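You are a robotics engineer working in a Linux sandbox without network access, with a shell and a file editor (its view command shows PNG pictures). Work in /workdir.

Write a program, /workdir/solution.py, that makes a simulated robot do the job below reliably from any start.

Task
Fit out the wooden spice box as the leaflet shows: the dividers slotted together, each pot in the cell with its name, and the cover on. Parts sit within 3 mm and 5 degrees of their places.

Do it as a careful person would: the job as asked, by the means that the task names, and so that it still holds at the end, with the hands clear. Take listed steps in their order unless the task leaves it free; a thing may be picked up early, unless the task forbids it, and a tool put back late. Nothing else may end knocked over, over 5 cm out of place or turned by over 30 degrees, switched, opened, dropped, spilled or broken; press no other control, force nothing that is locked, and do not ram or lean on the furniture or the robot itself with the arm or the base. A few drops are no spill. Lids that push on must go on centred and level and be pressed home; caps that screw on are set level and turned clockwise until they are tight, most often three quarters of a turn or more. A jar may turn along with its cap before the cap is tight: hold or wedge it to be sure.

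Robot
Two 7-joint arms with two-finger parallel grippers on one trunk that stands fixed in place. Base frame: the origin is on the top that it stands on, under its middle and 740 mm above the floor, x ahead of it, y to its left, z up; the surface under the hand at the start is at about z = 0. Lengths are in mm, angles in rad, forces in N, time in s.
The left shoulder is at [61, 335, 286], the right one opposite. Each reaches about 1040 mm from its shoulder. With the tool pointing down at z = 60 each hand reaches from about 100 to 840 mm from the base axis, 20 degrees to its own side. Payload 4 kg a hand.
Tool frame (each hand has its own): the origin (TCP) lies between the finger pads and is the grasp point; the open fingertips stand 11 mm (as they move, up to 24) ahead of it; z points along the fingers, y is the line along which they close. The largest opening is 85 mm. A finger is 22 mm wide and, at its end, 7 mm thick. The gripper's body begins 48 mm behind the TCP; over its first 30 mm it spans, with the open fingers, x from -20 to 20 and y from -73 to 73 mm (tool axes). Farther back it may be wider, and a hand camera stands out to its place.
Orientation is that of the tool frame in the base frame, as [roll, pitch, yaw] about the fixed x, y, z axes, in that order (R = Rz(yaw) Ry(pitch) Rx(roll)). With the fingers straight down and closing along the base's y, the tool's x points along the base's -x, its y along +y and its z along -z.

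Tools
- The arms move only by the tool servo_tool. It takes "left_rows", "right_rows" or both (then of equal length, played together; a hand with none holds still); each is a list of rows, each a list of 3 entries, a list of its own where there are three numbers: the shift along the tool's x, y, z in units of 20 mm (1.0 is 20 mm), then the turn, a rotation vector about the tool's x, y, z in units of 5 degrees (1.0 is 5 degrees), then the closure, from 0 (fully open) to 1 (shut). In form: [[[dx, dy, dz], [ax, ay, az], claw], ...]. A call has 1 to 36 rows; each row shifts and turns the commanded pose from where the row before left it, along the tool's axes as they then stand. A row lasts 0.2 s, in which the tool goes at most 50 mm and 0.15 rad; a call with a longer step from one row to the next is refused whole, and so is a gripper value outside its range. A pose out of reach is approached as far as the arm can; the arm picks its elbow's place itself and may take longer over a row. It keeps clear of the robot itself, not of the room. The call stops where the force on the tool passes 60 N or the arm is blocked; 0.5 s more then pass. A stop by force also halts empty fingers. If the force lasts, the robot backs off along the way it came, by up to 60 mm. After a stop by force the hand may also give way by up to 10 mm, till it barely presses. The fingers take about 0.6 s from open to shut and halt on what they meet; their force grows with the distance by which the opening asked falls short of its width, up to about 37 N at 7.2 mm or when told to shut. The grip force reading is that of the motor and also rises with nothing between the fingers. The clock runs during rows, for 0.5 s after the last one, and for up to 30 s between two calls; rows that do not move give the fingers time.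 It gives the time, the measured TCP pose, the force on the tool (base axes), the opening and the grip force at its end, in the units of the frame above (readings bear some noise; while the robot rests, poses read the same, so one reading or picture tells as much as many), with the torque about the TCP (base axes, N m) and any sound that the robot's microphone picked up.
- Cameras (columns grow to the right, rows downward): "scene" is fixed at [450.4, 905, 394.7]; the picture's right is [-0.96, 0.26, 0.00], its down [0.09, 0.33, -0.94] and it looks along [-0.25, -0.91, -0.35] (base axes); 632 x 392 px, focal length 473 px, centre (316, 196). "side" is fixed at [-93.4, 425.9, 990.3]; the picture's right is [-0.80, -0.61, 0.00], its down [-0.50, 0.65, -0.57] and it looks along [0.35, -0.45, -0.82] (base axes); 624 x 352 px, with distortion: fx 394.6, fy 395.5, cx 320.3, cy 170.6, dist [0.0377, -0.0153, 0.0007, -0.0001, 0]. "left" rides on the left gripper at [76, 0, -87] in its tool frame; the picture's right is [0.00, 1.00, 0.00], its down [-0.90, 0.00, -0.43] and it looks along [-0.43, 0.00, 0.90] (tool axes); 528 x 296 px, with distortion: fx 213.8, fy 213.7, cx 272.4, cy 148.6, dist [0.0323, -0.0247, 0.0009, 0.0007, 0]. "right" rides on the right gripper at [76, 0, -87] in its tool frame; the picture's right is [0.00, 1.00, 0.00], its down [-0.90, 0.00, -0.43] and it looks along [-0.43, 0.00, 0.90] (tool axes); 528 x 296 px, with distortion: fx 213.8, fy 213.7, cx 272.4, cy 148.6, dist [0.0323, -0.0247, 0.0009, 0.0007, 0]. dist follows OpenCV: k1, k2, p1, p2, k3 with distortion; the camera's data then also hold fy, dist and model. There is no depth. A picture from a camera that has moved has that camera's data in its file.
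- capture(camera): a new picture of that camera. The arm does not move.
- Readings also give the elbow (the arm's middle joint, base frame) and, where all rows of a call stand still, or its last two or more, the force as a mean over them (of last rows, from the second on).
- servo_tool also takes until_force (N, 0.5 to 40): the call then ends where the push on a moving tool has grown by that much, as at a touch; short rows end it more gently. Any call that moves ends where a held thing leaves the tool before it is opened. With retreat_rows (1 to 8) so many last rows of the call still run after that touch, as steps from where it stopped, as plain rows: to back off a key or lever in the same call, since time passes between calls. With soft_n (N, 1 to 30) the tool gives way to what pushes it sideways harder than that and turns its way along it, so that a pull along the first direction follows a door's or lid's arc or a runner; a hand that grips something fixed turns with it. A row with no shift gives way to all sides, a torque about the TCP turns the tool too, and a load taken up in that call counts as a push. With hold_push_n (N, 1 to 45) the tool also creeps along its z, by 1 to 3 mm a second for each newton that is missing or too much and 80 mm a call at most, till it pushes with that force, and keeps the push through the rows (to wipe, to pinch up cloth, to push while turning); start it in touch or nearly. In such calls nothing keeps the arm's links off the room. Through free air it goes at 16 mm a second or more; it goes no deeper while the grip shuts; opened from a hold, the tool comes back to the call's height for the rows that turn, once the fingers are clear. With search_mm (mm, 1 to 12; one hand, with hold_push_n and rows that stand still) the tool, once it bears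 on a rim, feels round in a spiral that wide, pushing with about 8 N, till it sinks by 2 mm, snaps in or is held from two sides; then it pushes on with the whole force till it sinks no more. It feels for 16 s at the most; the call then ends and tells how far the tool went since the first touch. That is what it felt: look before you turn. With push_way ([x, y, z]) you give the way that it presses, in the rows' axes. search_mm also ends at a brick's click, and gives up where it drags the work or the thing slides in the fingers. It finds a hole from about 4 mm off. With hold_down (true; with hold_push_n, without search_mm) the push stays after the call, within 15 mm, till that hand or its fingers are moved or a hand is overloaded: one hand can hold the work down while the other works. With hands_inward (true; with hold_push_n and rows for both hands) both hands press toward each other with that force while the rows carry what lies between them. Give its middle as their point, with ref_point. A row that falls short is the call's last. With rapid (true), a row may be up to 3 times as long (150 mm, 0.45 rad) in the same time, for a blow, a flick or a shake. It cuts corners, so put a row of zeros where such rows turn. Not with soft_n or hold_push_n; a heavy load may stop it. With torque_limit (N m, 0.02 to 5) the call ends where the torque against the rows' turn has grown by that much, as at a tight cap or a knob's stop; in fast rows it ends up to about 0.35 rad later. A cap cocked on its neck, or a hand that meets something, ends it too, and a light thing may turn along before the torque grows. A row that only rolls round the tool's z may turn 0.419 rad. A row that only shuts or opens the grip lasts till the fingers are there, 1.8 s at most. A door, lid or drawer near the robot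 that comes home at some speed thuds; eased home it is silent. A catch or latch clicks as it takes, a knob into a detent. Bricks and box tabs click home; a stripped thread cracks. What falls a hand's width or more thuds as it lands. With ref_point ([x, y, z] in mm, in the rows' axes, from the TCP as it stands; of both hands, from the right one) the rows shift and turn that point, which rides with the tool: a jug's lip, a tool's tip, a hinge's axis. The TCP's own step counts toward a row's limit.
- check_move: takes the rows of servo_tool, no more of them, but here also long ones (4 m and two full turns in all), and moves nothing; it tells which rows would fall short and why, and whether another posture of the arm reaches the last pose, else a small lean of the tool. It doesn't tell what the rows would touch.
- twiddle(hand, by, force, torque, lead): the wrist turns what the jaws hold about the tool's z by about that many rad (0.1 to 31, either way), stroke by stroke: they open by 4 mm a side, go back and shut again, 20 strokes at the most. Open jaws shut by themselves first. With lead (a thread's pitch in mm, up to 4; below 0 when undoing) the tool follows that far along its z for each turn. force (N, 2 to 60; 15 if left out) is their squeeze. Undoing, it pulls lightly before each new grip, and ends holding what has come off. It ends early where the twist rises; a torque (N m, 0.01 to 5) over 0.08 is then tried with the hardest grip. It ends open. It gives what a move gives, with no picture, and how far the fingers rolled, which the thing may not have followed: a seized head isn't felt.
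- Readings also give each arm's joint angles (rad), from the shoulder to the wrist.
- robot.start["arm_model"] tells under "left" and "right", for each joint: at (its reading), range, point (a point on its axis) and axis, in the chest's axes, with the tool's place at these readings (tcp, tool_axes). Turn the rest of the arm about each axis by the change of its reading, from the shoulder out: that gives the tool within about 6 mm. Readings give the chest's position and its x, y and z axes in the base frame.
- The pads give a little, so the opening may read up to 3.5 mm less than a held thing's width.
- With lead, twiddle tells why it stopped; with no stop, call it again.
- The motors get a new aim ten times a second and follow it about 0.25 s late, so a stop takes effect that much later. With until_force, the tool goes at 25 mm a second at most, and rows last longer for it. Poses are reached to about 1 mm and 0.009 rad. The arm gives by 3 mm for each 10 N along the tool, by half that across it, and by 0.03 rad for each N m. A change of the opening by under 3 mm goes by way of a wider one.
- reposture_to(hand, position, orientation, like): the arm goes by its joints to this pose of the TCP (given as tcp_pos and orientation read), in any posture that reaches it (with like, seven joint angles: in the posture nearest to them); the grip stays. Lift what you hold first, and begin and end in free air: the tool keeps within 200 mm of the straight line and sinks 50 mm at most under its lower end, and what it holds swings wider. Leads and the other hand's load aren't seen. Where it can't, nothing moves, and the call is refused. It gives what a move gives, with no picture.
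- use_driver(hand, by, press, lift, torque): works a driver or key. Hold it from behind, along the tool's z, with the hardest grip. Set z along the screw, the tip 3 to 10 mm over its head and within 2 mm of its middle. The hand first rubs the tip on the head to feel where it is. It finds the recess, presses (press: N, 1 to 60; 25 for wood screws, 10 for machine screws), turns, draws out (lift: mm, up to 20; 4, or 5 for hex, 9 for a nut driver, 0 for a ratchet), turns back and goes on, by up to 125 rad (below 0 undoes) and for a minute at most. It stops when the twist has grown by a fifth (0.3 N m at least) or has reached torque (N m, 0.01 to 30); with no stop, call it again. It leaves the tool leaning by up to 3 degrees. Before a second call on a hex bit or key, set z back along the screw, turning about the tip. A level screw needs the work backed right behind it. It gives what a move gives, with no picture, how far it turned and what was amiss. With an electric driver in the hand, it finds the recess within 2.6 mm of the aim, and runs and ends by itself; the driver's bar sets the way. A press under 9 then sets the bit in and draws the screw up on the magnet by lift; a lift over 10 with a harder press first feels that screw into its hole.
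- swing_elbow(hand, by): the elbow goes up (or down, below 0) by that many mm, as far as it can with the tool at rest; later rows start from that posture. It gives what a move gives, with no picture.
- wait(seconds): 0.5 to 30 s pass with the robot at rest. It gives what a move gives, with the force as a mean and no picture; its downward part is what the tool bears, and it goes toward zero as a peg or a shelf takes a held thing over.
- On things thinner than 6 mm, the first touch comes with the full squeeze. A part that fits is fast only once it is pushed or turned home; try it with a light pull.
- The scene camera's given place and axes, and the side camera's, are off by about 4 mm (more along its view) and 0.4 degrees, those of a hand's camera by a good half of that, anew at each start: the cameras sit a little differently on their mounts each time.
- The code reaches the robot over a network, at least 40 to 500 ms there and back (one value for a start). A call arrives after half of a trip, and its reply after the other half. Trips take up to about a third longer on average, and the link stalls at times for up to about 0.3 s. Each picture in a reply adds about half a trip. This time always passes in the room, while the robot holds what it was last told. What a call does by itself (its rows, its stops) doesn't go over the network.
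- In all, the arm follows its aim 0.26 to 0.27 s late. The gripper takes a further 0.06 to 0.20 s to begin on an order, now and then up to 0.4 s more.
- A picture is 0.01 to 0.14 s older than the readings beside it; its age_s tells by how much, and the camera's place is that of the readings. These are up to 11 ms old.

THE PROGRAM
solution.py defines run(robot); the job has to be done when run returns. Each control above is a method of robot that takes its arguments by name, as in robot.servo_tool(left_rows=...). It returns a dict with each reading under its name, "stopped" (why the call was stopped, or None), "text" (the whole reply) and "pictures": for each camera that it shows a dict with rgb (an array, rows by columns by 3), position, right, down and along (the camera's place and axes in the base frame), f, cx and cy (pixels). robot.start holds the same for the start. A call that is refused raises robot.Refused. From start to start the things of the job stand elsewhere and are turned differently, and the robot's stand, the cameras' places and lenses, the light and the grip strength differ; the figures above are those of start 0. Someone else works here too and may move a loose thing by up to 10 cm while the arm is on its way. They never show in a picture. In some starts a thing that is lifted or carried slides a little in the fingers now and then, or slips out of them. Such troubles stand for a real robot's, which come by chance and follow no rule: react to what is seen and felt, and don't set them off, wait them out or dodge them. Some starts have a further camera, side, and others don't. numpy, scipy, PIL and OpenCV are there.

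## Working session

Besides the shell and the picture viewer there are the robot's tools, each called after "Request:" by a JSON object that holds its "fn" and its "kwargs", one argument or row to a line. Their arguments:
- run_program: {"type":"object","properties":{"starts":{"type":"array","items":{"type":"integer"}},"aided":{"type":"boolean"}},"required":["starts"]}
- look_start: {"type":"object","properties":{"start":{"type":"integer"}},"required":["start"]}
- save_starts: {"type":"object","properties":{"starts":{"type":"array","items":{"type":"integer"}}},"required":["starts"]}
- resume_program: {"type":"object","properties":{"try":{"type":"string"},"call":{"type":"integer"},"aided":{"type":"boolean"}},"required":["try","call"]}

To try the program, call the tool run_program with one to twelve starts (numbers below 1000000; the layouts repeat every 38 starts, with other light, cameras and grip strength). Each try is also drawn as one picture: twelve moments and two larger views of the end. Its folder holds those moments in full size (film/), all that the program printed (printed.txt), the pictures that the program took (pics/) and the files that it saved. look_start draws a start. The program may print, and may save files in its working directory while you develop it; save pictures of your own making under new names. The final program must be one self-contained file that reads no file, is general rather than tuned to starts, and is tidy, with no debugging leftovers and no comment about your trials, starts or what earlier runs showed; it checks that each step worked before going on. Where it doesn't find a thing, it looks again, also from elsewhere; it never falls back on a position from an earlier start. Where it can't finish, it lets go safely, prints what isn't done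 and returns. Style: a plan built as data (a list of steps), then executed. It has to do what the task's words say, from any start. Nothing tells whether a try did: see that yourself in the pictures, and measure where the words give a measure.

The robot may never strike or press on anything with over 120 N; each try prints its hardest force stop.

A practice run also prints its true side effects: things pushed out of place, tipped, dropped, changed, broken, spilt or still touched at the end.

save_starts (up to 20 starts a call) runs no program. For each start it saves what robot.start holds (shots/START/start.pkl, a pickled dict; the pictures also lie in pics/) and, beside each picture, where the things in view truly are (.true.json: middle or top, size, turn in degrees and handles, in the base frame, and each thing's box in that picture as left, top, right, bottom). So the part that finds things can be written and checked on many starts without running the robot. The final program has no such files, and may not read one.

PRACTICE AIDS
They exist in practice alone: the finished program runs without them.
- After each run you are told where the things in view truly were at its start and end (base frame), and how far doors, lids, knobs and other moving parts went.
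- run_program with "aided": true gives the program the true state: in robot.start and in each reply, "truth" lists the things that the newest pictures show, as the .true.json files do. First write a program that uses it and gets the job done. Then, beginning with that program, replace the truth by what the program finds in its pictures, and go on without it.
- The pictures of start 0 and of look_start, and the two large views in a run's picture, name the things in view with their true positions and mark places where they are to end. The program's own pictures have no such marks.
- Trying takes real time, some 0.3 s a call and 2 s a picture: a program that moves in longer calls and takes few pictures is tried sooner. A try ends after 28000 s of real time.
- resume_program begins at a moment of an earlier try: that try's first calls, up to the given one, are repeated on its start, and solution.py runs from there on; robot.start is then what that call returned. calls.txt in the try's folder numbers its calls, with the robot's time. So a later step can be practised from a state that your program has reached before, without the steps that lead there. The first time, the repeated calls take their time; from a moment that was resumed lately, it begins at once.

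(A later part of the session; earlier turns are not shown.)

View /workdir/tmp/a.png

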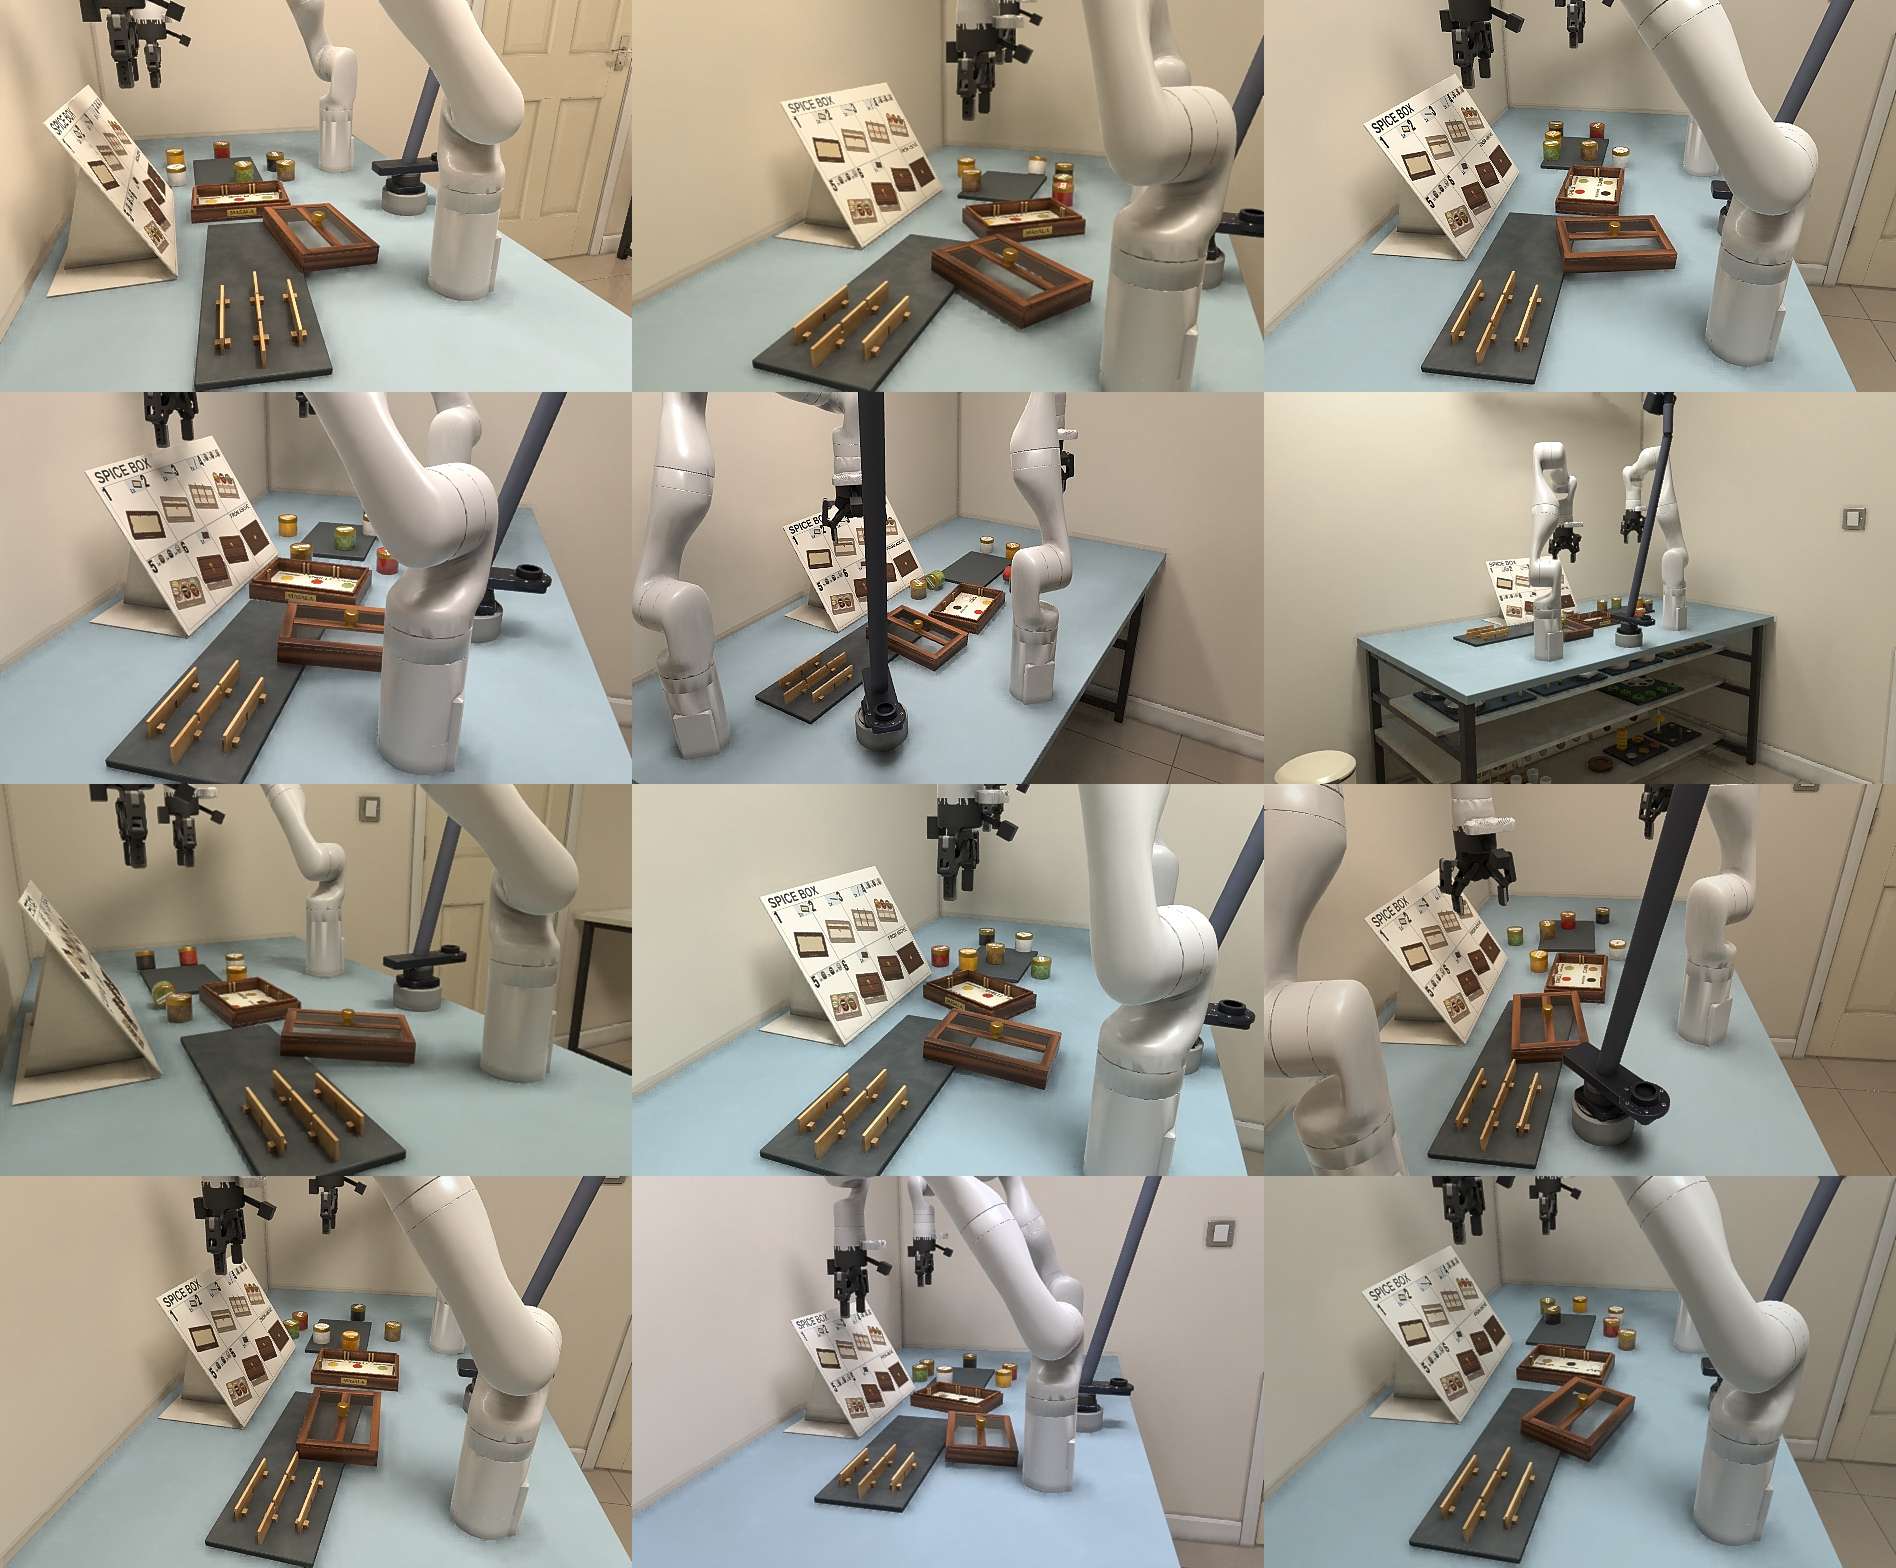

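View /workdir/tmp/b.png

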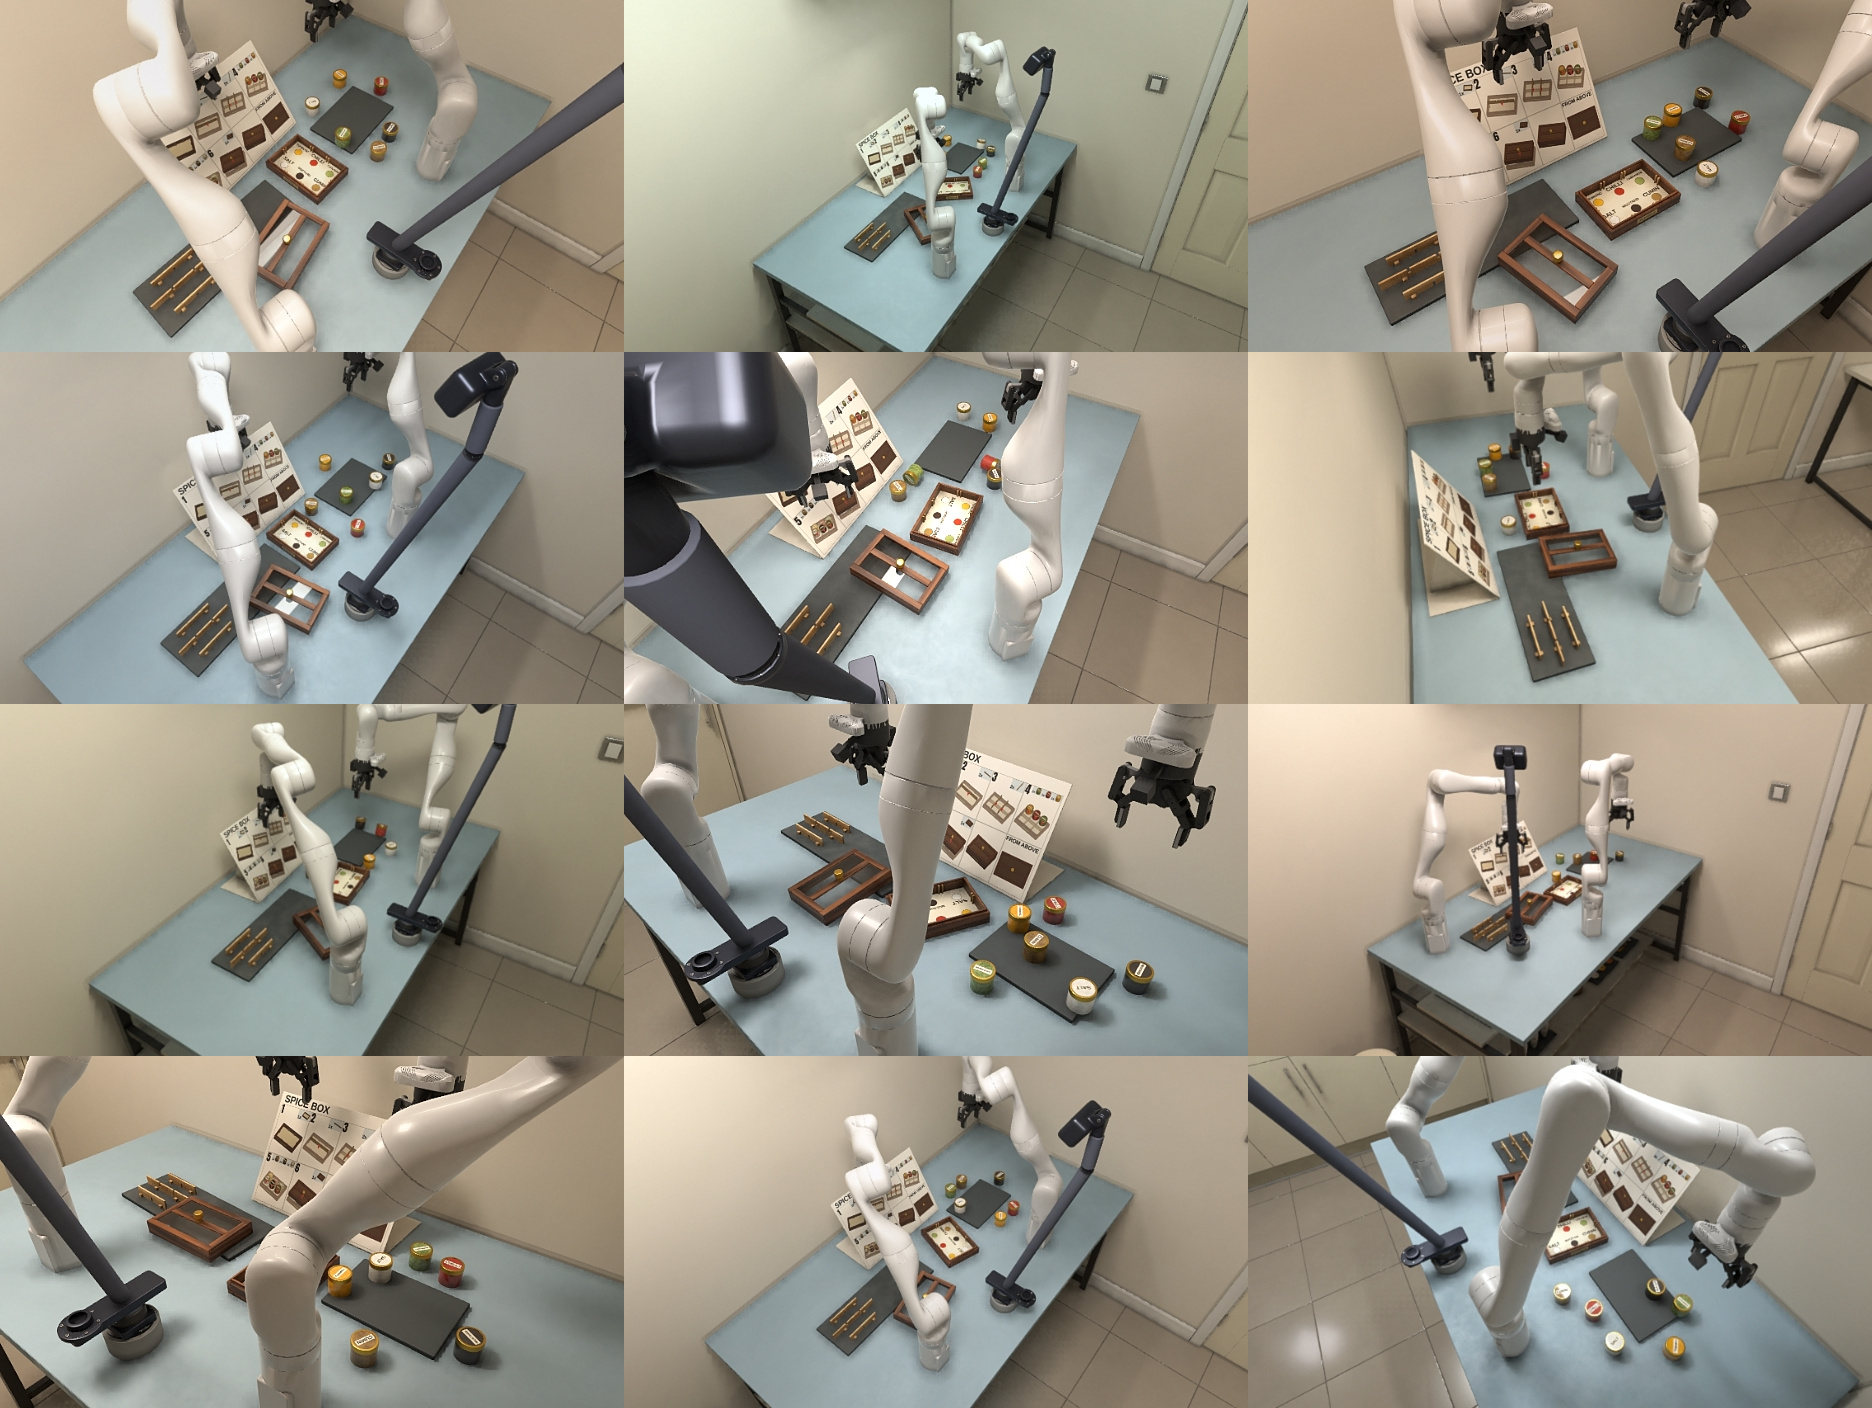

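```bash
cd /workdir; cat > tools/truth.py <<'E'
import json,glob,pickle,sys
def truth(s):
    th={}
    for c in ['scene','side','left','right']:
        try: d=json.load(open(f'/workdir/shots/{s}/pics/000_{c}.true.json'))
        except Exception as e: continue
        for t in d['things']:
            th[(t['name'],tuple(t['centre']))]=t
    return list(th.values())
E
cat > tools/tab2.py <<'E'
import sys; sys.path.insert(0,'tools')
from truth import *
for s in range(38):
    T=truth(s); st=pickle.load(open(f'shots/{s}/start.pkl','rb'))
    def g(n):
        r=[t for t in T if t['name']==n]
        if not r: return '-'
        t=r[0]; return f"{t['centre'][0]:.0f},{t['centre'][1]:.0f}@{t['yaw']:.0f}"+(f"/t{t['tilt']}" if t['tilt'] else '')
    pots=[t for t in T if 'pot' in t['name']]
    print(s,len(st['pictures']),'box',g('wooden spice box'),'long',g('long divider'),'cov',g('glazed cover'),'leaf',g('spice box leaflet'),'jb',g('jar board'),'| pots',len(pots),' '.join(f"{t['centre'][0]:.0f},{t['centre'][1]:.0f}"+(f"/T{t['tilt']}" if t['tilt'] else '') for t in pots))
print({t['name'] for s in range(38) for t in truth(s)})
print({(t['name'],tuple(t['size'])) for s in range(38) for t in truth(s)})
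print({k for s in range(38) for t in truth(s) for k in t})
E
python3 tools/tab2.py
```

```text
0 4 box 356,-93@177 long 383,364@-95 cov 239,137@98/t5 leaf 592,-8@-88 jb 365,-350@-90 | pots 6 498,-460 362,-517 329,-241 493,-296 227,-357 215,-269
1 4 box 307,-130@-142 long 415,350@-90 cov 261,149@-32/t3 leaf 651,-120@-89 jb 415,-400@-90 | pots 6 548,-483 255,-313 268,-392 364,-549/T17 286,-521 479,-320
2 4 box 335,-130@-90 long 421,348@-89 cov 263,116@-162/t3 leaf 638,-19@-89 jb 415,-400@-90 | pots 6 490,-409 373,-552 478,-328 281,-334 509,-549 372,-344
3 4 box 300,-86@178 long 315,350@-90 cov 184,121@11/t4 leaf 533,-57@-92 jb 315,-400@-90 | pots 6 457,-423 172,-232 286,-324 242,-454 263,-580 359,-210
4 4 box 442,-300@141 long 187,117@-45 cov 302,-130@42/t6 leaf 627,-19@-44 jb 718,-407@-44 | pots 6 794,-560 600,-489/T90 627,-246/T90 877,-493 537,-480 573,-186
5 4 box 335,-130@-90 long 415,346@-88 cov 273,91@179/t4 leaf 632,-21@-87 jb 419,-405@-91 | pots 6 430,-512 273,-355 480,-414 452,-85 352,-495 479,-318
6 4 box 331,-131@-86 long 415,350@-90 cov 244,145@-27/t3 leaf 646,-73@-89 jb 415,-400@-90 | pots 6 303,-301 369,-545/T20 484,-219/T90 268,-436 480,-551/T16 472,-117
7 4 box 386,-131@153 long 415,350@-90 cov 285,98@0/t5 leaf 645,-53@-90 jb 415,-400@-90 | pots 6 468,-306 558,-342 289,-346 371,-515 496,-570 418,-382
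8 4 box 399,-279@-45 long 122,114@-47 cov 251,-76@147 leaf 546,1@-43 jb - | pots 6 524,-244 706,-488 722,-295 448,-463 696,-632 678,-385
9 4 box 296,-119@-180 long 370,360@-94 cov 298,149@-89 leaf 583,-46@-92 jb 365,-350@-90 | pots 6 325,-241 501,-409 512,-332 412,-286 329,-517 212,-370
10 4 box 326,-93@-18 long 365,400@-90 cov 212,191@102/t4 leaf 577,-3@-91 jb 365,-350@-90 | pots 6 230,-313 222,-399 496,-316 402,-262 375,-516 494,-392
11 4 box 373,-121@-7 long 415,342@-93 cov 305,108@70/t5 leaf 645,-67@-89 jb 431,-394@-90 | pots 6 407,-580 286,-385 501,-504 281,-489 470,-428 237,-296
12 4 box 328,-131@75 long 415,350@-90 cov 315,124@-173/t5 leaf 636,-41@-89 jb 415,-400@-90 | pots 6 294,-341 501,-560 476,-97 521,-356/T19 556,-469/T90 365,-578
13 4 box 185,-80@-90 long 271,395@-89 cov 100,153@-173/t3 leaf 492,-25@-88 jb 265,-350@-90 | pots 6 208,-241 404,-313 340,-141 196,-526/T90 378,-437 120,-419
14 4 box 312,-123@-172 long 378,398@-92 cov 223,166@7/t4 leaf 587,-45@-90 jb 365,-350@-90 | pots 6 386,-397 482,-393 293,-469 250,-338 427,-498/T18 204,9
15 4 box 367,-138@19 long 401,338@-87 cov 365,121@91 leaf 616,-44@-91 jb 415,-400@-90 | pots 6 254,-308 522,-395/T19 277,-386 280,-491 402,-380 553,-474
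16 4 box 335,-130@-90 long 417,344@-91 cov 245,140@-128/t3 leaf 637,-7@-92 jb 415,-400@-90 | pots 6 392,-440 307,-520/T18 251,-300 433,-569 479,-237 332,-311
17 4 box 245,-134@49 long 415,350@-90 cov 253,131@-164/t3 leaf 635,-80@-90 jb 415,-400@-90 | pots 6 535,-345 308,-365/T19 282,-466 409,-572 438,-285 494,-198
18 4 box 335,-130@-90 long 410,339@-92 cov 346,119@166 leaf 630,-29@-84 jb 418,-395@-88 | pots 6 489,-369 475,-502 385,-574 242,-329 271,-421 315,-325/T25
19 4 box 185,20@-90 long 273,488@-93 cov 411,446@-94/t5 leaf 487,59@-89 jb 265,-250@-90 | pots 6 269,-404/T13 250,-298 189,-420 331,-56 223,-134 112,-235
20 4 box 358,-337@-106 long 117,107@-46 cov 279,-61@-46 leaf 548,3@-43 jb 644,-454@-59 | pots 6 556,-255 738,-572 440,-139 518,-190 656,-627 727,-471
21 4 box 292,-115@178 long 372,386@-91 cov 346,195@5 leaf 580,19@-87 jb 365,-350@-90 | pots 6 284,-502 425,-458 492,-355 334,-393 445,-277 237,-305
22 4 box 335,-130@-90 long 423,339@-92 cov 294,111@77/t5 leaf 642,-75@-93 jb - | pots 6 457,-177 415,-516 356,-408 539,-359 543,-504 301,-482
23 4 box 268,-141@-33 long 409,351@-92 cov 253,156@149/t4 leaf 633,-27@-85 jb 415,-400@-90 | pots 6 466,-114 304,-533 552,-514 304,-443/T16 400,-563 296,-361
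24 4 box 331,-86@1 long 371,385@-89 cov 246,155@-2/t4 leaf 586,-18@-90 jb 353,-368@-88 | pots 6 438,-417 306,-477 491,-315 294,-386 439,-517/T15 212,-289
25 4 box 339,-138@-94 long 417,341@-89 cov 262,171@103/t4 leaf 631,-127@-90 jb - | pots 6 270,-464 492,-477 362,-488 292,-346 484,-208 512,-570/T19
26 4 box 362,-139@-178 long 422,348@-93 cov 234,155@-18/t3 leaf 625,-11@-91 jb 415,-400@-90 | pots 6 440,-388 527,-517 549,-350 354,-320 248,-303 276,-479
27 4 box 231,-140@-87 long 323,352@-92 cov 214,119@-90/t7 leaf 536,-82@-93 jb 315,-400@-90 | pots 6 444,-352 179,-454/T90 257,-563 361,-388 348,-309 183,-342
28 4 box 349,-120@168 long 411,348@-95 cov 209,122@173/t3 leaf 627,-28@-92 jb 413,-406@-91 | pots 6 443,-366 343,-514 544,-381 252,-303 424,-522 306,-410/T19
29 4 box 335,-130@-90 long 410,339@-89 cov 330,147@-178/t7 leaf 636,-87@-86 jb 415,-400@-90 | pots 6 351,-492 467,-235 459,-104 341,-574 260,-415 261,-297
30 4 box 491,-221@140 long 117,117@-45 cov 207,-100@57/t6 leaf 580,-34@-45 jb 644,-426@-44 | pots 6 755,-443 713,-569/T18 552,-500 423,-331 647,-486 313,-233
31 4 box 339,-141@-90 long 432,342@-91 cov 256,192@177/t3 leaf 650,-72@-90 jb 415,-400@-90 | pots 6 527,-363/T16 420,-371 488,-148 297,-372 498,-468 476,-579
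32 4 box 235,-129@-87 long 289,352@-87 cov 186,110@-1/t5 leaf 541,-33@-89 jb 315,-400@-90 | pots 6 322,-566 322,-410 451,-359 370,-176 197,-540 158,-287
33 4 box 394,-287@-58 long 123,121@-43 cov 265,-52@140 leaf 565,-17@-47 jb - | pots 6 695,-541 517,-487 579,-274/T17 587,-557 831,-451 718,-380
34 4 box 280,-128@39 long 428,353@-88 cov 275,103@178/t4 leaf 642,-79@-89 jb 415,-400@-90 | pots 6 473,-262/T31 446,-198 345,-422 350,-498 543,-496 288,-334
35 4 box 241,-87@66 long 372,402@-92 cov 232,183@73/t5 leaf 594,-24@-91 jb 365,-350@-90 | pots 6 407,-350 449,-200 408,-435 510,-322 249,-299 404,-31
36 4 box 372,-108@3 long 405,353@-88 cov 251,147@-66/t4 leaf 628,-62@-90 jb 415,-400@-90 | pots 6 550,-379 432,-399 375,-277 559,-467 276,-469 352,-576
37 4 box 433,-274@133 long 116,119@-43 cov 262,-61@138 leaf 582,-15@-45 jb 647,-414@-45 | pots 6 680,-286/T13 795,-376 696,-537 624,-488 601,-325 497,-438
{'wooden spice box', 'salt pot', 'cumin pot', 'mustard pot', 'turmeric pot', 'short divider', 'divider board', 'glazed cover', 'jar board', 'spice box leaflet', 'chilli pot', 'cardamom pot', 'long divider'}
{('cardamom pot', (50.0, 50.0, 48.0)), ('divider board', (450.0, 160.0, 21.0)), ('turmeric pot', (50.0, 50.0, 48.0)), ('wooden spice box', (208.0, 144.0, 38.0)), ('salt pot', (50.0, 50.0, 48.0)), ('short divider', (123.0, 4.0, 26.0)), ('cumin pot', (50.0, 50.0, 48.0)), ('glazed cover', (208.0, 144.0, 59.0)), ('jar board', (250.0, 170.0, 12.0)), ('long divider', (187.0, 4.0, 26.0)), ('mustard pot', (50.0, 50.0, 48.0)), ('spice box leaflet', (420.0, 193.0, 265.0)), ('chilli pot', (50.0, 50.0, 48.0))}
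{'centre', 'name', 'box', 'tilt', 'foot_top_z', 'size', 'yaw'}
```

Request:
{"fn": "look_start", "kwargs": {
  "start": 2
}}

```text
clock: 0.0
left_tcp_pos: [543.2, 25.2, 313.9]
left_orientation: [-3.141, 0.0, -3.141]
left_ft_force: [0.1, -0.7, -0.3]
left_wrist_torque: [-0.03, 0.04, -0.01]
left_finger_gap: 85.4
left_grasp_force: 0.1
left_joint angles: [0.4, 0.688, -0.389, 0.892, 0.243, 1.599, 2.442]
left_elbow: [308.7, 232.8, 612.2]
right_tcp_pos: [409.8, -357.4, 332.2]
right_orientation: [-3.141, 0.002, 3.139]
right_ft_force: [-0.8, -0.1, 0.2]
right_wrist_torque: [0.02, -0.03, -0.04]
right_finger_gap: 85.4
right_grasp_force: 0.1
right_joint angles: [1.976, -0.661, 1.318, 1.698, 0.639, 1.623, 2.459]
right_elbow: [168.2, -558.0, 622.9]
chest position: [0.1, -0.0, 285.7]
chest axes: [[1.0, 0.0, 0.0], [0.0, 1.0, 0.0], [0.0, 0.0, 1.0]]
pictures: runs/003_start2/pics/000_scene.png, runs/003_start2/pics/000_right.png, runs/003_start2/pics/000_left.png, runs/003_start2/pics/000_side.png
```

View /workdir/runs/003_start2/pics/000_side.png

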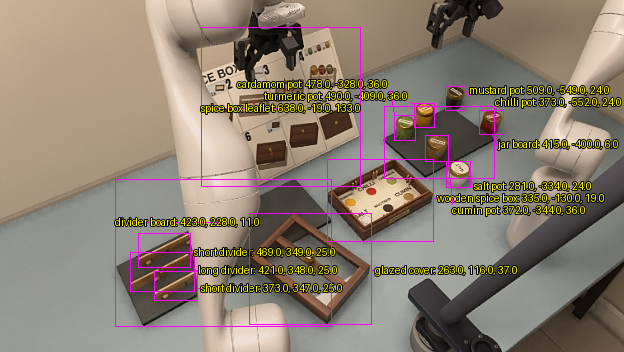

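```bash
cd /workdir; cat > tools/xlib.py <<'E'
import numpy as np, cv2, pickle, time
from scipy.spatial.transform import Rotation as Rot
def Rz(a): return Rot.from_euler('z',a).as_matrix()
DOWN=np.diag([-1.,1,-1])
def down(yaw,pitch=0): return Rz(np.radians(yaw))@DOWN@Rot.from_euler('y',np.radians(pitch)).as_matrix()
class X:
    def __init__(s,robot):
        s.r=robot; s.last=robot.start; s.claw={'left':0,'right':0}; s.n=0
    def pose(s,h):
        return np.array(s.last[h+'_tcp_pos'],float),Rot.from_euler('xyz',s.last[h+'_orientation']).as_matrix()
    def rows(s,h,p1,R1,step=40,claw=None):
        p0,R0=s.pose(h); p1=np.array(p1,float)
        rv=Rot.from_matrix(R0.T@R1).as_rotvec()
        n=int(max(1,np.ceil(np.linalg.norm(p1-p0)/step),np.ceil(np.linalg.norm(rv)/0.14)))
        out=[];R=R0
        for i in range(n):
            out.append([list(R.T@(p1-p0)/n/20),list(np.degrees(rv/n)/5),s.claw[h] if claw is None else claw])
            R=R@Rot.from_rotvec(rv/n).as_matrix()
        return out
    def go(s,h,p,R,step=40,claw=None,**kw):
        if claw is not None: s.claw[h]=claw
        rows=s.rows(h,p,R,step)
        t=time.time()
        s.last=s.r.servo_tool(**{h+'_rows':rows},**kw)
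        q,Q=s.pose(h)
        print('go',h,np.round(p,1),'err',np.round(q-p,1),np.round(np.degrees(Rot.from_matrix(Q@R.T).as_rotvec()),2),s.last['stopped'],'clk',s.last['clock'],'F',s.last[h+'_ft_force'],'gap',s.last[h+'_finger_gap'],list(s.last.get('pictures',{})),'%.1fs'%(time.time()-t))
        return s.last
    def snap(s,h,name):
        t=time.time()
        r=s.r.capture(camera=h)
        pickle.dump(r,open(f'x_{name}.pkl','wb'))
        print('snap',name,list(r),'%.1fs'%(time.time()-t))
        return r
    def camgo(s,h,target,dist,yaw,tilt):
        R=down(yaw,-(tilt-25.45))
        al=R@np.array([-0.43,0,0.903]); c=np.array(target)-dist*al
        return s.go(h,c-R@np.array([76,0,-87.]),R)
E
cat tools/xlib.py > solution.py; cat >> solution.py <<'E'
def run(robot):
    x=X(robot)
    x.go('left',[420,79,320],down(0)); print(x.last['text'])
    x.camgo('left',[580,-8,135],260,0,55); r=x.snap('left','leaf'); print(r['text'])
    for i,y in enumerate([100,-110]):
        x.camgo('left',[610,y,175],165,0,55); x.snap('left','leafT%d'%i)
    for i,y in enumerate([-110,100]):
        x.camgo('left',[545,y,75],175,0,50); x.snap('left','leafB%d'%i)
    x.go('left',[380,0,250],down(0))
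    x.camgo('left',[356,-93,20],200,-87,10); x.snap('left','box1')
    x.camgo('left',[356,-93,20],170,-87,35); x.snap('left','box2')
    x.go('left',[330,0,250],down(0))
    x.camgo('left',[239,137,50],200,8,10); x.snap('left','cov1')
    x.camgo('left',[239,137,50],200,8,35); x.snap('left','cov2')
    x.camgo('left',[383,364,25],180,0,10); x.snap('left','div1')
    x.camgo('left',[383,364,25],170,0,40); x.snap('left','div2')
    x.camgo('right',[360,-380,25],400,0,10); x.snap('right','pots1')
    x.camgo('right',[329,-241,45],160,0,10); x.snap('right','pots2')
    x.camgo('right',[329,-241,45],160,0,40); x.snap('right','pots3')
E
```

```text
(no output)
```

Request:
{"fn": "run_program", "kwargs": {
  "starts": [0]
}}

```text
start 0: the program ran to its end; ended at 40 s after 31 calls; force stops 0; side effects: none; picture: runs/004_start0/film.png
truly, at the start (base frame, mm): wooden spice box middle [356.0, -93.0, 19.0], turned 177.0 degrees; long divider middle [383.0, 364.0, 25.0], turned -95.0 degrees; short divider middle [335.0, 368.0, 25.0], turned -95.0 degrees; short divider middle [431.0, 359.0, 25.0], turned -95.0 degrees; turmeric pot middle [498.0, -460.0, 24.0], turned -11.0 degrees; chilli pot middle [362.0, -517.0, 24.0], turned 122.0 degrees; cardamom pot middle [329.0, -241.0, 36.0], turned 99.0 degrees; salt pot middle [493.0, -296.0, 24.0], turned 56.0 degrees; mustard pot middle [227.0, -357.0, 24.0], turned 93.0 degrees; cumin pot middle [215.0, -269.0, 24.0], turned -129.0 degrees; glazed cover middle [239.0, 137.0, 38.0], turned 98.0 degrees; spice box leaflet middle [592.0, -8.0, 133.0], turned -88.0 degrees; jar board middle [365.0, -350.0, 6.0], turned -90.0 degrees; divider board middle [373.0, 244.0, 11.0], turned -95.0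 degrees
truly, at the end (base frame, mm): wooden spice box middle [356.0, -93.0, 19.0], turned 177.0 degrees; long divider middle [383.0, 364.0, 25.0], turned -95.0 degrees; short divider middle [335.0, 368.0, 25.0], turned -95.0 degrees; short divider middle [431.0, 359.0, 25.0], turned -95.0 degrees; turmeric pot middle [498.0, -460.0, 24.0], turned -11.0 degrees; chilli pot middle [362.0, -517.0, 24.0], turned 122.0 degrees; cardamom pot middle [329.0, -241.0, 36.0], turned 99.0 degrees; salt pot middle [493.0, -296.0, 24.0], turned 56.0 degrees; mustard pot middle [227.0, -357.0, 24.0], turned 93.0 degrees; cumin pot middle [215.0, -269.0, 24.0], turned -129.0 degrees; glazed cover middle [239.0, 137.0, 38.0], turned 98.0 degrees; divider board middle [373.0, 244.0, 11.0], turned -95.0 degrees; jar board middle [365.0, -350.0, 6.0], turned -90.0 degrees; spice box leaflet middle [592.0, -8.0, 133.0], turned -88.0 degrees
r [-1.   0.4  4.9] [-0.08 -0.24 -0.02] None clk 5.1 F [-0.2, -0.7, 0.2] gap 85.3 [] 1.7s
snap leafT0 ['stopped', 'text', 'taken', 'pictures'] 1.2s
go left [ 583.8 -110.   231.4] err [-1.1 -3.1  0.6] [-0.03 -0.07  0.07] None clk 8.2 F [-0.2, -0.3, -0.2] gap 85.3 [] 2.3s
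snap leafT1 ['stopped', 'text', 'taken', 'pictures'] 1.1s
go left [ 516.2 -110.   139.9] err [ 1.2  2.1 -0. ] [-0.19  0.03 -0.12] None clk 9.8 F [-0.9, 0.3, 0.3] gap 85.3 [] 1.4s
snap leafB0 ['stopped', 'text', 'taken', 'pictures'] 1.1s
go left [516.2 100.  139.9] err [ 1.5 -2.3 -1.9] [-0.02  0.03  0.08] None clk 12.3 F [-0.8, -1.2, -0.5] gap 85.3 [] 1.5s
snap leafB1 ['stopped', 'text', 'taken', 'pictures'] 1.3s
go left [380   0 250] err [-2.3  2.  -1. ] [0.32 0.23 0.21] None clk 15.3 F [0.7, -0.2, -0.5] gap 85.3 [] 2.3s
go left [ 356.8 -108.3  112.9] err [-0.6 -1.8  1.2] [-0.16  0.19 -0.36] None clk 18.3 F [-0.6, 0.3, -0.5] gap 85.3 [] 2.2s
snap box1 ['stopped', 'text', 'taken', 'pictures'] 1.3s
go left [355.6 -84.8  86.1] err [-0.1 -0.5  0.9] [ 0.18 -0.48 -0.16] None clk 20.2 F [0.1, 0.7, 0.5] gap 85.3 [] 1.7s
snap box2 ['stopped', 'text', 'taken', 'pictures'] 1.2s
go left [330   0 250] err [ 1.  -0.9 -0.6] [-0.26  0.29  0.49] None clk 23.5 F [0.7, 1.3, 0.1] gap 85.3 [] 3.2s
go left [254.1 139.1 142.9] err [ 0.8  0.7 -2.3] [ 0.09 -0.02 -0.03] None clk 26.0 F [-0.1, 0.3, -0.6] gap 85.3 [] 2.6s
snap cov1 ['stopped', 'text', 'taken', 'pictures'] 1.3s
go left [213.9 133.5 140.6] err [-1.8  0.6  1.6] [ 0.09 -0.01  0.13] None clk 27.9 F [0.0, -1.1, 0.3] gap 85.3 [] 1.2s
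snap cov2 ['stopped', 'text', 'taken', 'pictures'] 1.2s
go left [401.8 364.   98.2] err [1.9 2.4 4.2] [-0.47  0.25 -0.25] None clk 30.6 F [0.2, 0.1, -0.5] gap 85.3 [] 2.1s
snap div1 ['stopped', 'text', 'taken', 'pictures'] 1.4s
go left [369.1 364.   90.1] err [ 0.5 -3.8 -3.8] [ 0.48 -0.35  0.03] None clk 32.8 F [0.3, 0.2, 0.0] gap 85.3 [] 1.8s
snap div2 ['stopped', 'text', 'taken', 'pictures'] 1.2s
go right [ 340.5 -380.   314.9] err [ 0.9 -1.   0.3] [ 0.09 -0.44 -0.12] None clk 34.8 F [-0.2, -0.1, 0.0] gap 85.2 [] 1.6s
snap pots1 ['stopped', 'text', 'taken', 'pictures'] 1.1s
go right [ 351.3 -241.    98.5] err [-5.5 -1.6  0.2] [-0.31  0.65  0.11] None clk 37.4 F [-0.3, -0.1, 0.7] gap 85.2 [] 1.9s
snap pots2 ['stopped', 'text', 'taken', 'pictures'] 1.3s
go right [ 321.5 -241.   102.4] err [ 3.   2.3 -0.9] [ 0.32  2.75 -0.3 ] None clk 39.3 F [0.8, 1.1, 0.5] gap 85.2 [] 1.3s
snap pots3 ['stopped', 'text', 'taken', 'pictures'] 1.2s
```

```bash
cd /workdir; ls runs/004_start0 runs/004_start0/pics; head -c 2500 runs/004_start0/printed.txt; head -c 1200 runs/004_start0/calls.txt; python3 -c "
import cv2,pickle,numpy as np
def g(n): return pickle.load(open(f'runs/004_start0/x_{n}.pkl','rb'))['pictures']
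ims=[list(g(n).values())[0]['rgb'][...,::-1] for n in ['leafT0','leafT1','leafB1','leafB0']]
ims=[cv2.resize(i[::-1,::-1],None,fx=1.8,fy=1.8,interpolation=cv2.INTER_CUBIC) for i in ims]
cv2.imwrite('tmp/a.png',np.vstack([np.hstack(ims[:2]),np.hstack(ims[2:])]))
"
```

```text
runs/004_start0:
calls.txt
film
film.png
pics
printed.txt
solution.py
x_box1.pkl
x_box2.pkl
x_cov1.pkl
x_cov2.pkl
x_div1.pkl
x_div2.pkl
x_leaf.pkl
x_leafB0.pkl
x_leafB1.pkl
x_leafT0.pkl
x_leafT1.pkl
x_pots1.pkl
x_pots2.pkl
x_pots3.pkl

runs/004_start0/pics:
000_left.json
000_left.png
000_right.json
000_right.png
000_scene.json
000_scene.png
000_side.json
000_side.png
003_left.json
003_left.png
006_left.json
006_left.png
008_left.json
008_left.png
010_left.json
010_left.png
013_left.json
013_left.png
017_left.json
017_left.png
019_left.json
019_left.png
023_left.json
023_left.png
025_left.json
025_left.png
028_left.json
028_left.png
030_left.json
030_left.png
032_right.json
032_right.png
035_right.json
035_right.png
037_right.json
037_right.png
go left [420  79 320] err [ 0.3  2.3 -3.2] [-0.03 -0.11  0.03] None clk 1.5 F [-0.2, -0.4, -0.1] gap 85.3 [] 1.2s
clock: 1.5
left_tcp_pos: [420.3, 81.3, 316.8]
left_orientation: [-3.141, 0.002, -3.141]
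left_ft_force: [-0.2, -0.4, -0.1]
left_wrist_torque: [0.0, 0.02, 0.0]
left_finger_gap: 85.3
left_grasp_force: 0.1
left_joint angles: [0.241, 0.358, -0.525, 1.438, 0.182, 1.391, 2.372]
left_elbow: [200.1, 297.5, 682.6]
right_tcp_pos: [523.4, -395.5, 247.9]
right_orientation: [-3.141, 0.0, -3.141]
right_ft_force: [-0.2, 0.4, 0.1]
right_wrist_torque: [-0.01, 0.01, 0.03]
right_finger_gap: 85.2
right_grasp_force: 0.1
right_joint angles: [0.447, 0.541, 0.948, 1.531, -0.449, 1.3, -2.587]
right_elbow: [260.3, -242.9, 642.4]
left joints allow a turn about the tool's z of: [1.396, -5.76]
chest position: [-0.1, -0.0, 285.8]
chest axes: [[1.0, 0.0, 0.0], [0.0, 1.0, 0.0], [0.0, 0.0, 1.0]]
go left [476.   -8.  245.9] err [ 1.2  0.  -0. ] [0.18 0.21 0.01] None clk 3.0 F [-0.5, 0.1, -0.4] gap 85.3 [] 1.2s
snap leaf ['stopped', 'text', 'taken', 'pictures'] 1.1s
taken
go left [583.8 100.  231.4] err [-1.   0.4  4.9] [-0.08 -0.24 -0.02] None clk 5.1 F [-0.2, -0.7, 0.2] gap 85.3 [] 1.7s
snap leafT0 ['stopped', 'text', 'taken', 'pictures'] 1.2s
go left [ 583.8 -110.   231.4] err [-1.1 -3.1  0.6] [-0.03 -0.07  0.07] None clk 8.2 F [-0.2, -0.3, -0.2] gap 85.3 [] 2.3s
snap leafT1 ['stopped', 'text', 'taken', 'pictures'] 1.1s
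go left [ 516.2 -110.   139.9] err [ 1.2  2.1 -0. ] [-0.19  0.03 -0.12] None clk 9.8 F [-0.9, 0.3, 0.3] gap 85.3 [] 1.4s
snap leafB0 ['stopped', 'text', 'taken', 'pictures'] 1.1s
go left [516.2 100.  139.9] err [ 1.5 -2.3 -1.9] [-0.02  0.03  0.08] None clk 12.3 F [-0.8, -1.2, -0.5] gap 85.3 [] 1.5s
snap leafB1 ['stopped', 'text', 'taken', 'pictures'] 1.3s
go left [380   0 250] err [-2.3  2.  -1. ] [0.32 0.23 0.21] None clk 15.3 F [0.7, -0.2, -0.5] gap 85.3 [] 2.3s
go left [ 356.8 -108.3  112.9] err [-0.6 -1.8  1.2] [-0.16  0.19 -0.36] None clk 18.3 F [-0.6, 0.3, -0.5] gap 85.3 [] 2.2s
snap box1 ['stopped', 'text', 'taken', 'pictures'] 1.3s
go left [355.6 -84.8  86.1] err [-0.1 -0.5  0.9] [ 0.18 -0.48 -0.16] None clk 20.2 F [0.1, 0.7, 0.5] gap 85.3 [] 1.7s
snap box2 ['stopped', 'text', 'taken', 'pictures'] 1.2s
go left [330   0 250] err [ 1.  -0.9 -0.6] [-0.26  0.29  0.49] None clk 23.5 F [0.7, 1.3, 0.1] gap 85.3 [] 3.2s
go left [254.1 139.1 142.9] err [ 0.8  0.7 -2.3] [ 0.09 -0.02 -0.03] None clk 26.0 F [-0.1, 0.3, -0.6] gap 85.3 [] 2.6s
snap cov1 ['stopped', '1 1.5 s servo_tool
2 3.0 s servo_tool
3 3.2 s capture
4 5.1 s servo_tool
5 5.3 s capture
6 8.2 s servo_tool
7 8.4 s capture
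8 9.8 s servo_tool
9 10.0 s capture
10 12.3 s servo_tool
11 12.5 s capture
12 15.3 s servo_tool
13 18.3 s servo_tool
14 18.6 s capture
15 20.2 s servo_tool
16 20.4 s capture
17 23.5 s servo_tool
18 26.0 s servo_tool
19 26.2 s capture
20 27.9 s servo_tool
21 28.1 s capture
22 30.6 s servo_tool
23 30.8 s capture
24 32.8 s servo_tool
25 33.0 s capture
26 34.8 s servo_tool
27 35.0 s capture
28 37.4 s servo_tool
29 37.6 s capture
30 39.3 s servo_tool
31 39.5 s capture
```

View /workdir/tmp/a.png

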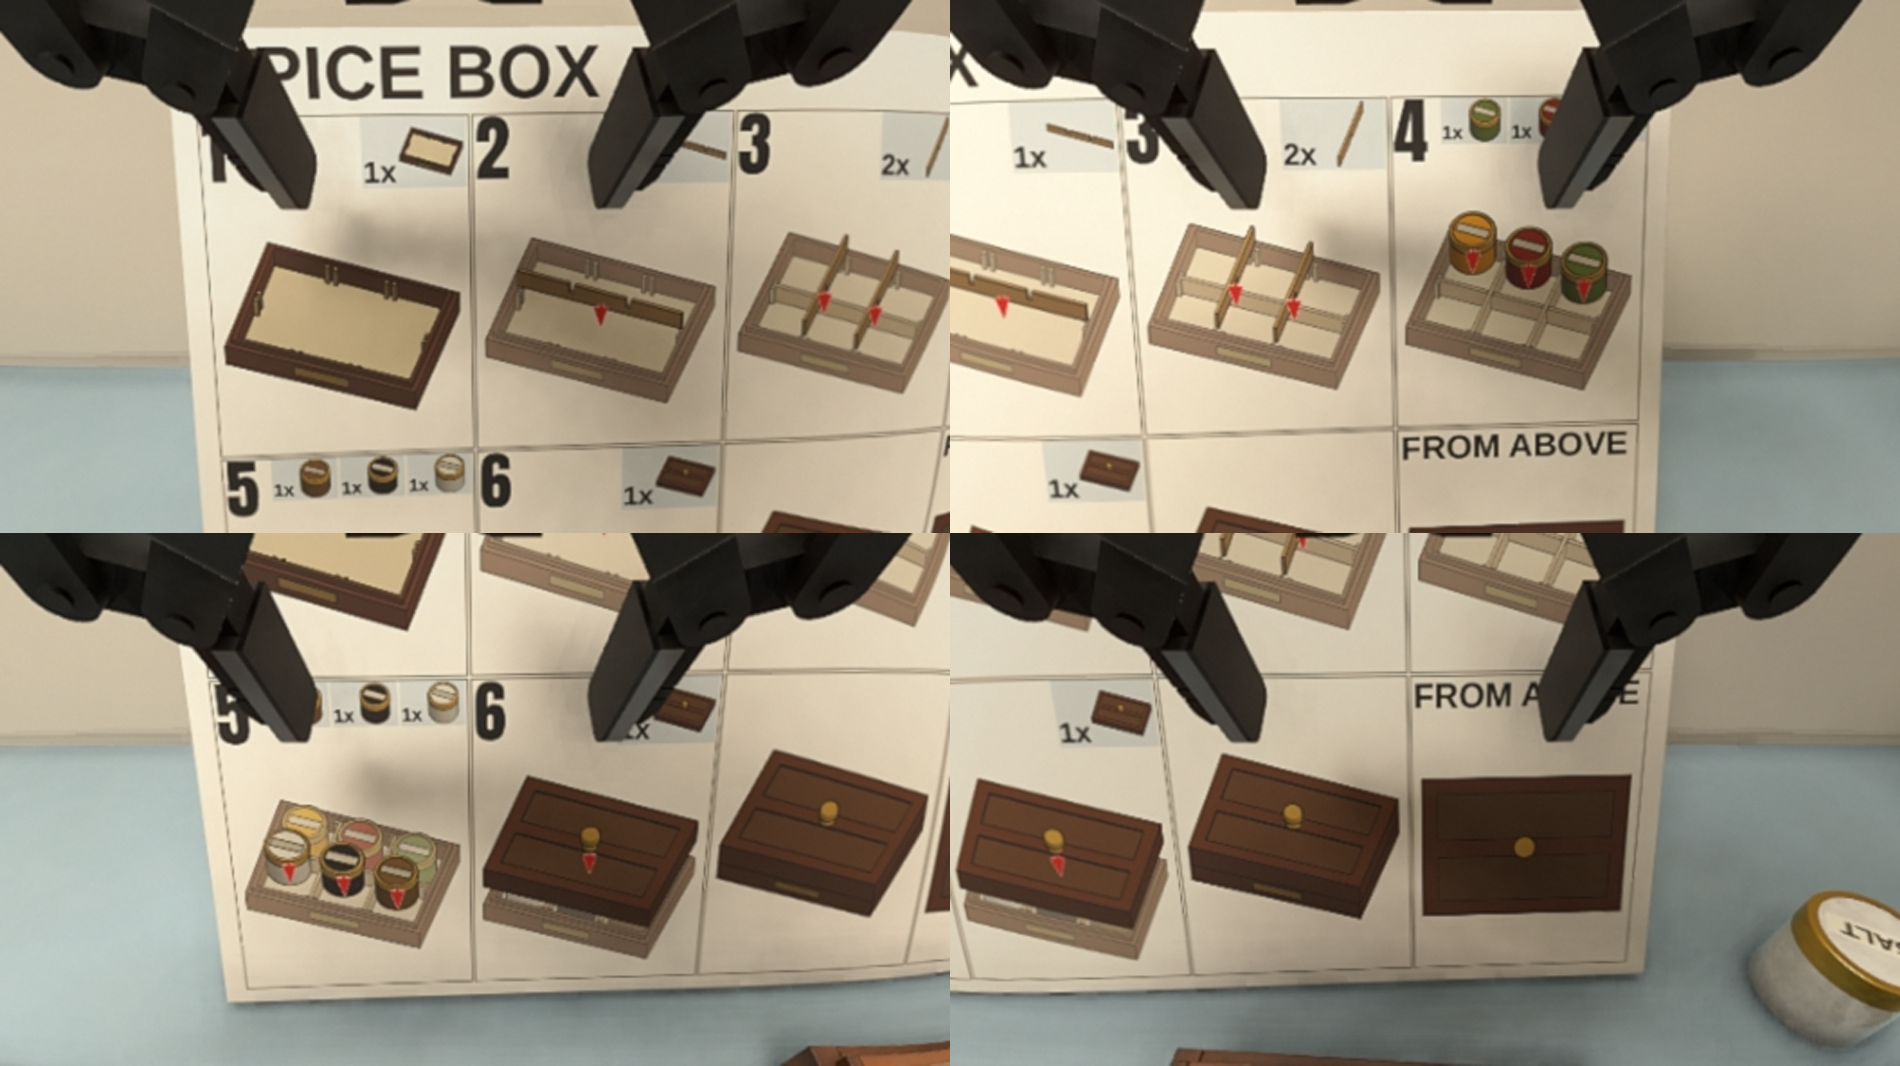

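```bash
cd /workdir; cat > tools/sheet.py <<'E'
import cv2,pickle,numpy as np,sys
def load(p):
    if p.endswith('.pkl'):
        return list(pickle.load(open(p,'rb'))['pictures'].values())[0]['rgb'][...,::-1]
    return cv2.imread(p)
def sheet(ims,cols,scale,out='/workdir/tmp/a.png'):
    h=max(i.shape[0] for i in ims); w=max(i.shape[1] for i in ims)
    ims=[cv2.copyMakeBorder(i,0,h-i.shape[0],0,w-i.shape[1],cv2.BORDER_CONSTANT) for i in ims]
    ims=[cv2.resize(i,None,fx=scale,fy=scale,interpolation=cv2.INTER_CUBIC if scale>=1 else cv2.INTER_AREA) for i in ims]
    while len(ims)%cols: ims.append(ims[0]*0)
    cv2.imwrite(out,np.vstack([np.hstack(ims[i:i+cols]) for i in range(0,len(ims),cols)]))
if __name__=='__main__':
    sheet([load(p) for p in sys.argv[4:]],int(sys.argv[2]),float(sys.argv[3]),sys.argv[1])
E
R=runs/004_start0; python3 tools/sheet.py tmp/a.png 2 1.8 $R/x_box1.pkl $R/x_box2.pkl $R/x_cov1.pkl $R/x_cov2.pkl;  python3 tools/sheet.py tmp/b.png 2 1.8 $R/x_div1.pkl $R/x_div2.pkl $R/x_pots1.pkl $R/x_pots2.pkl
```

```text
(no output)
```

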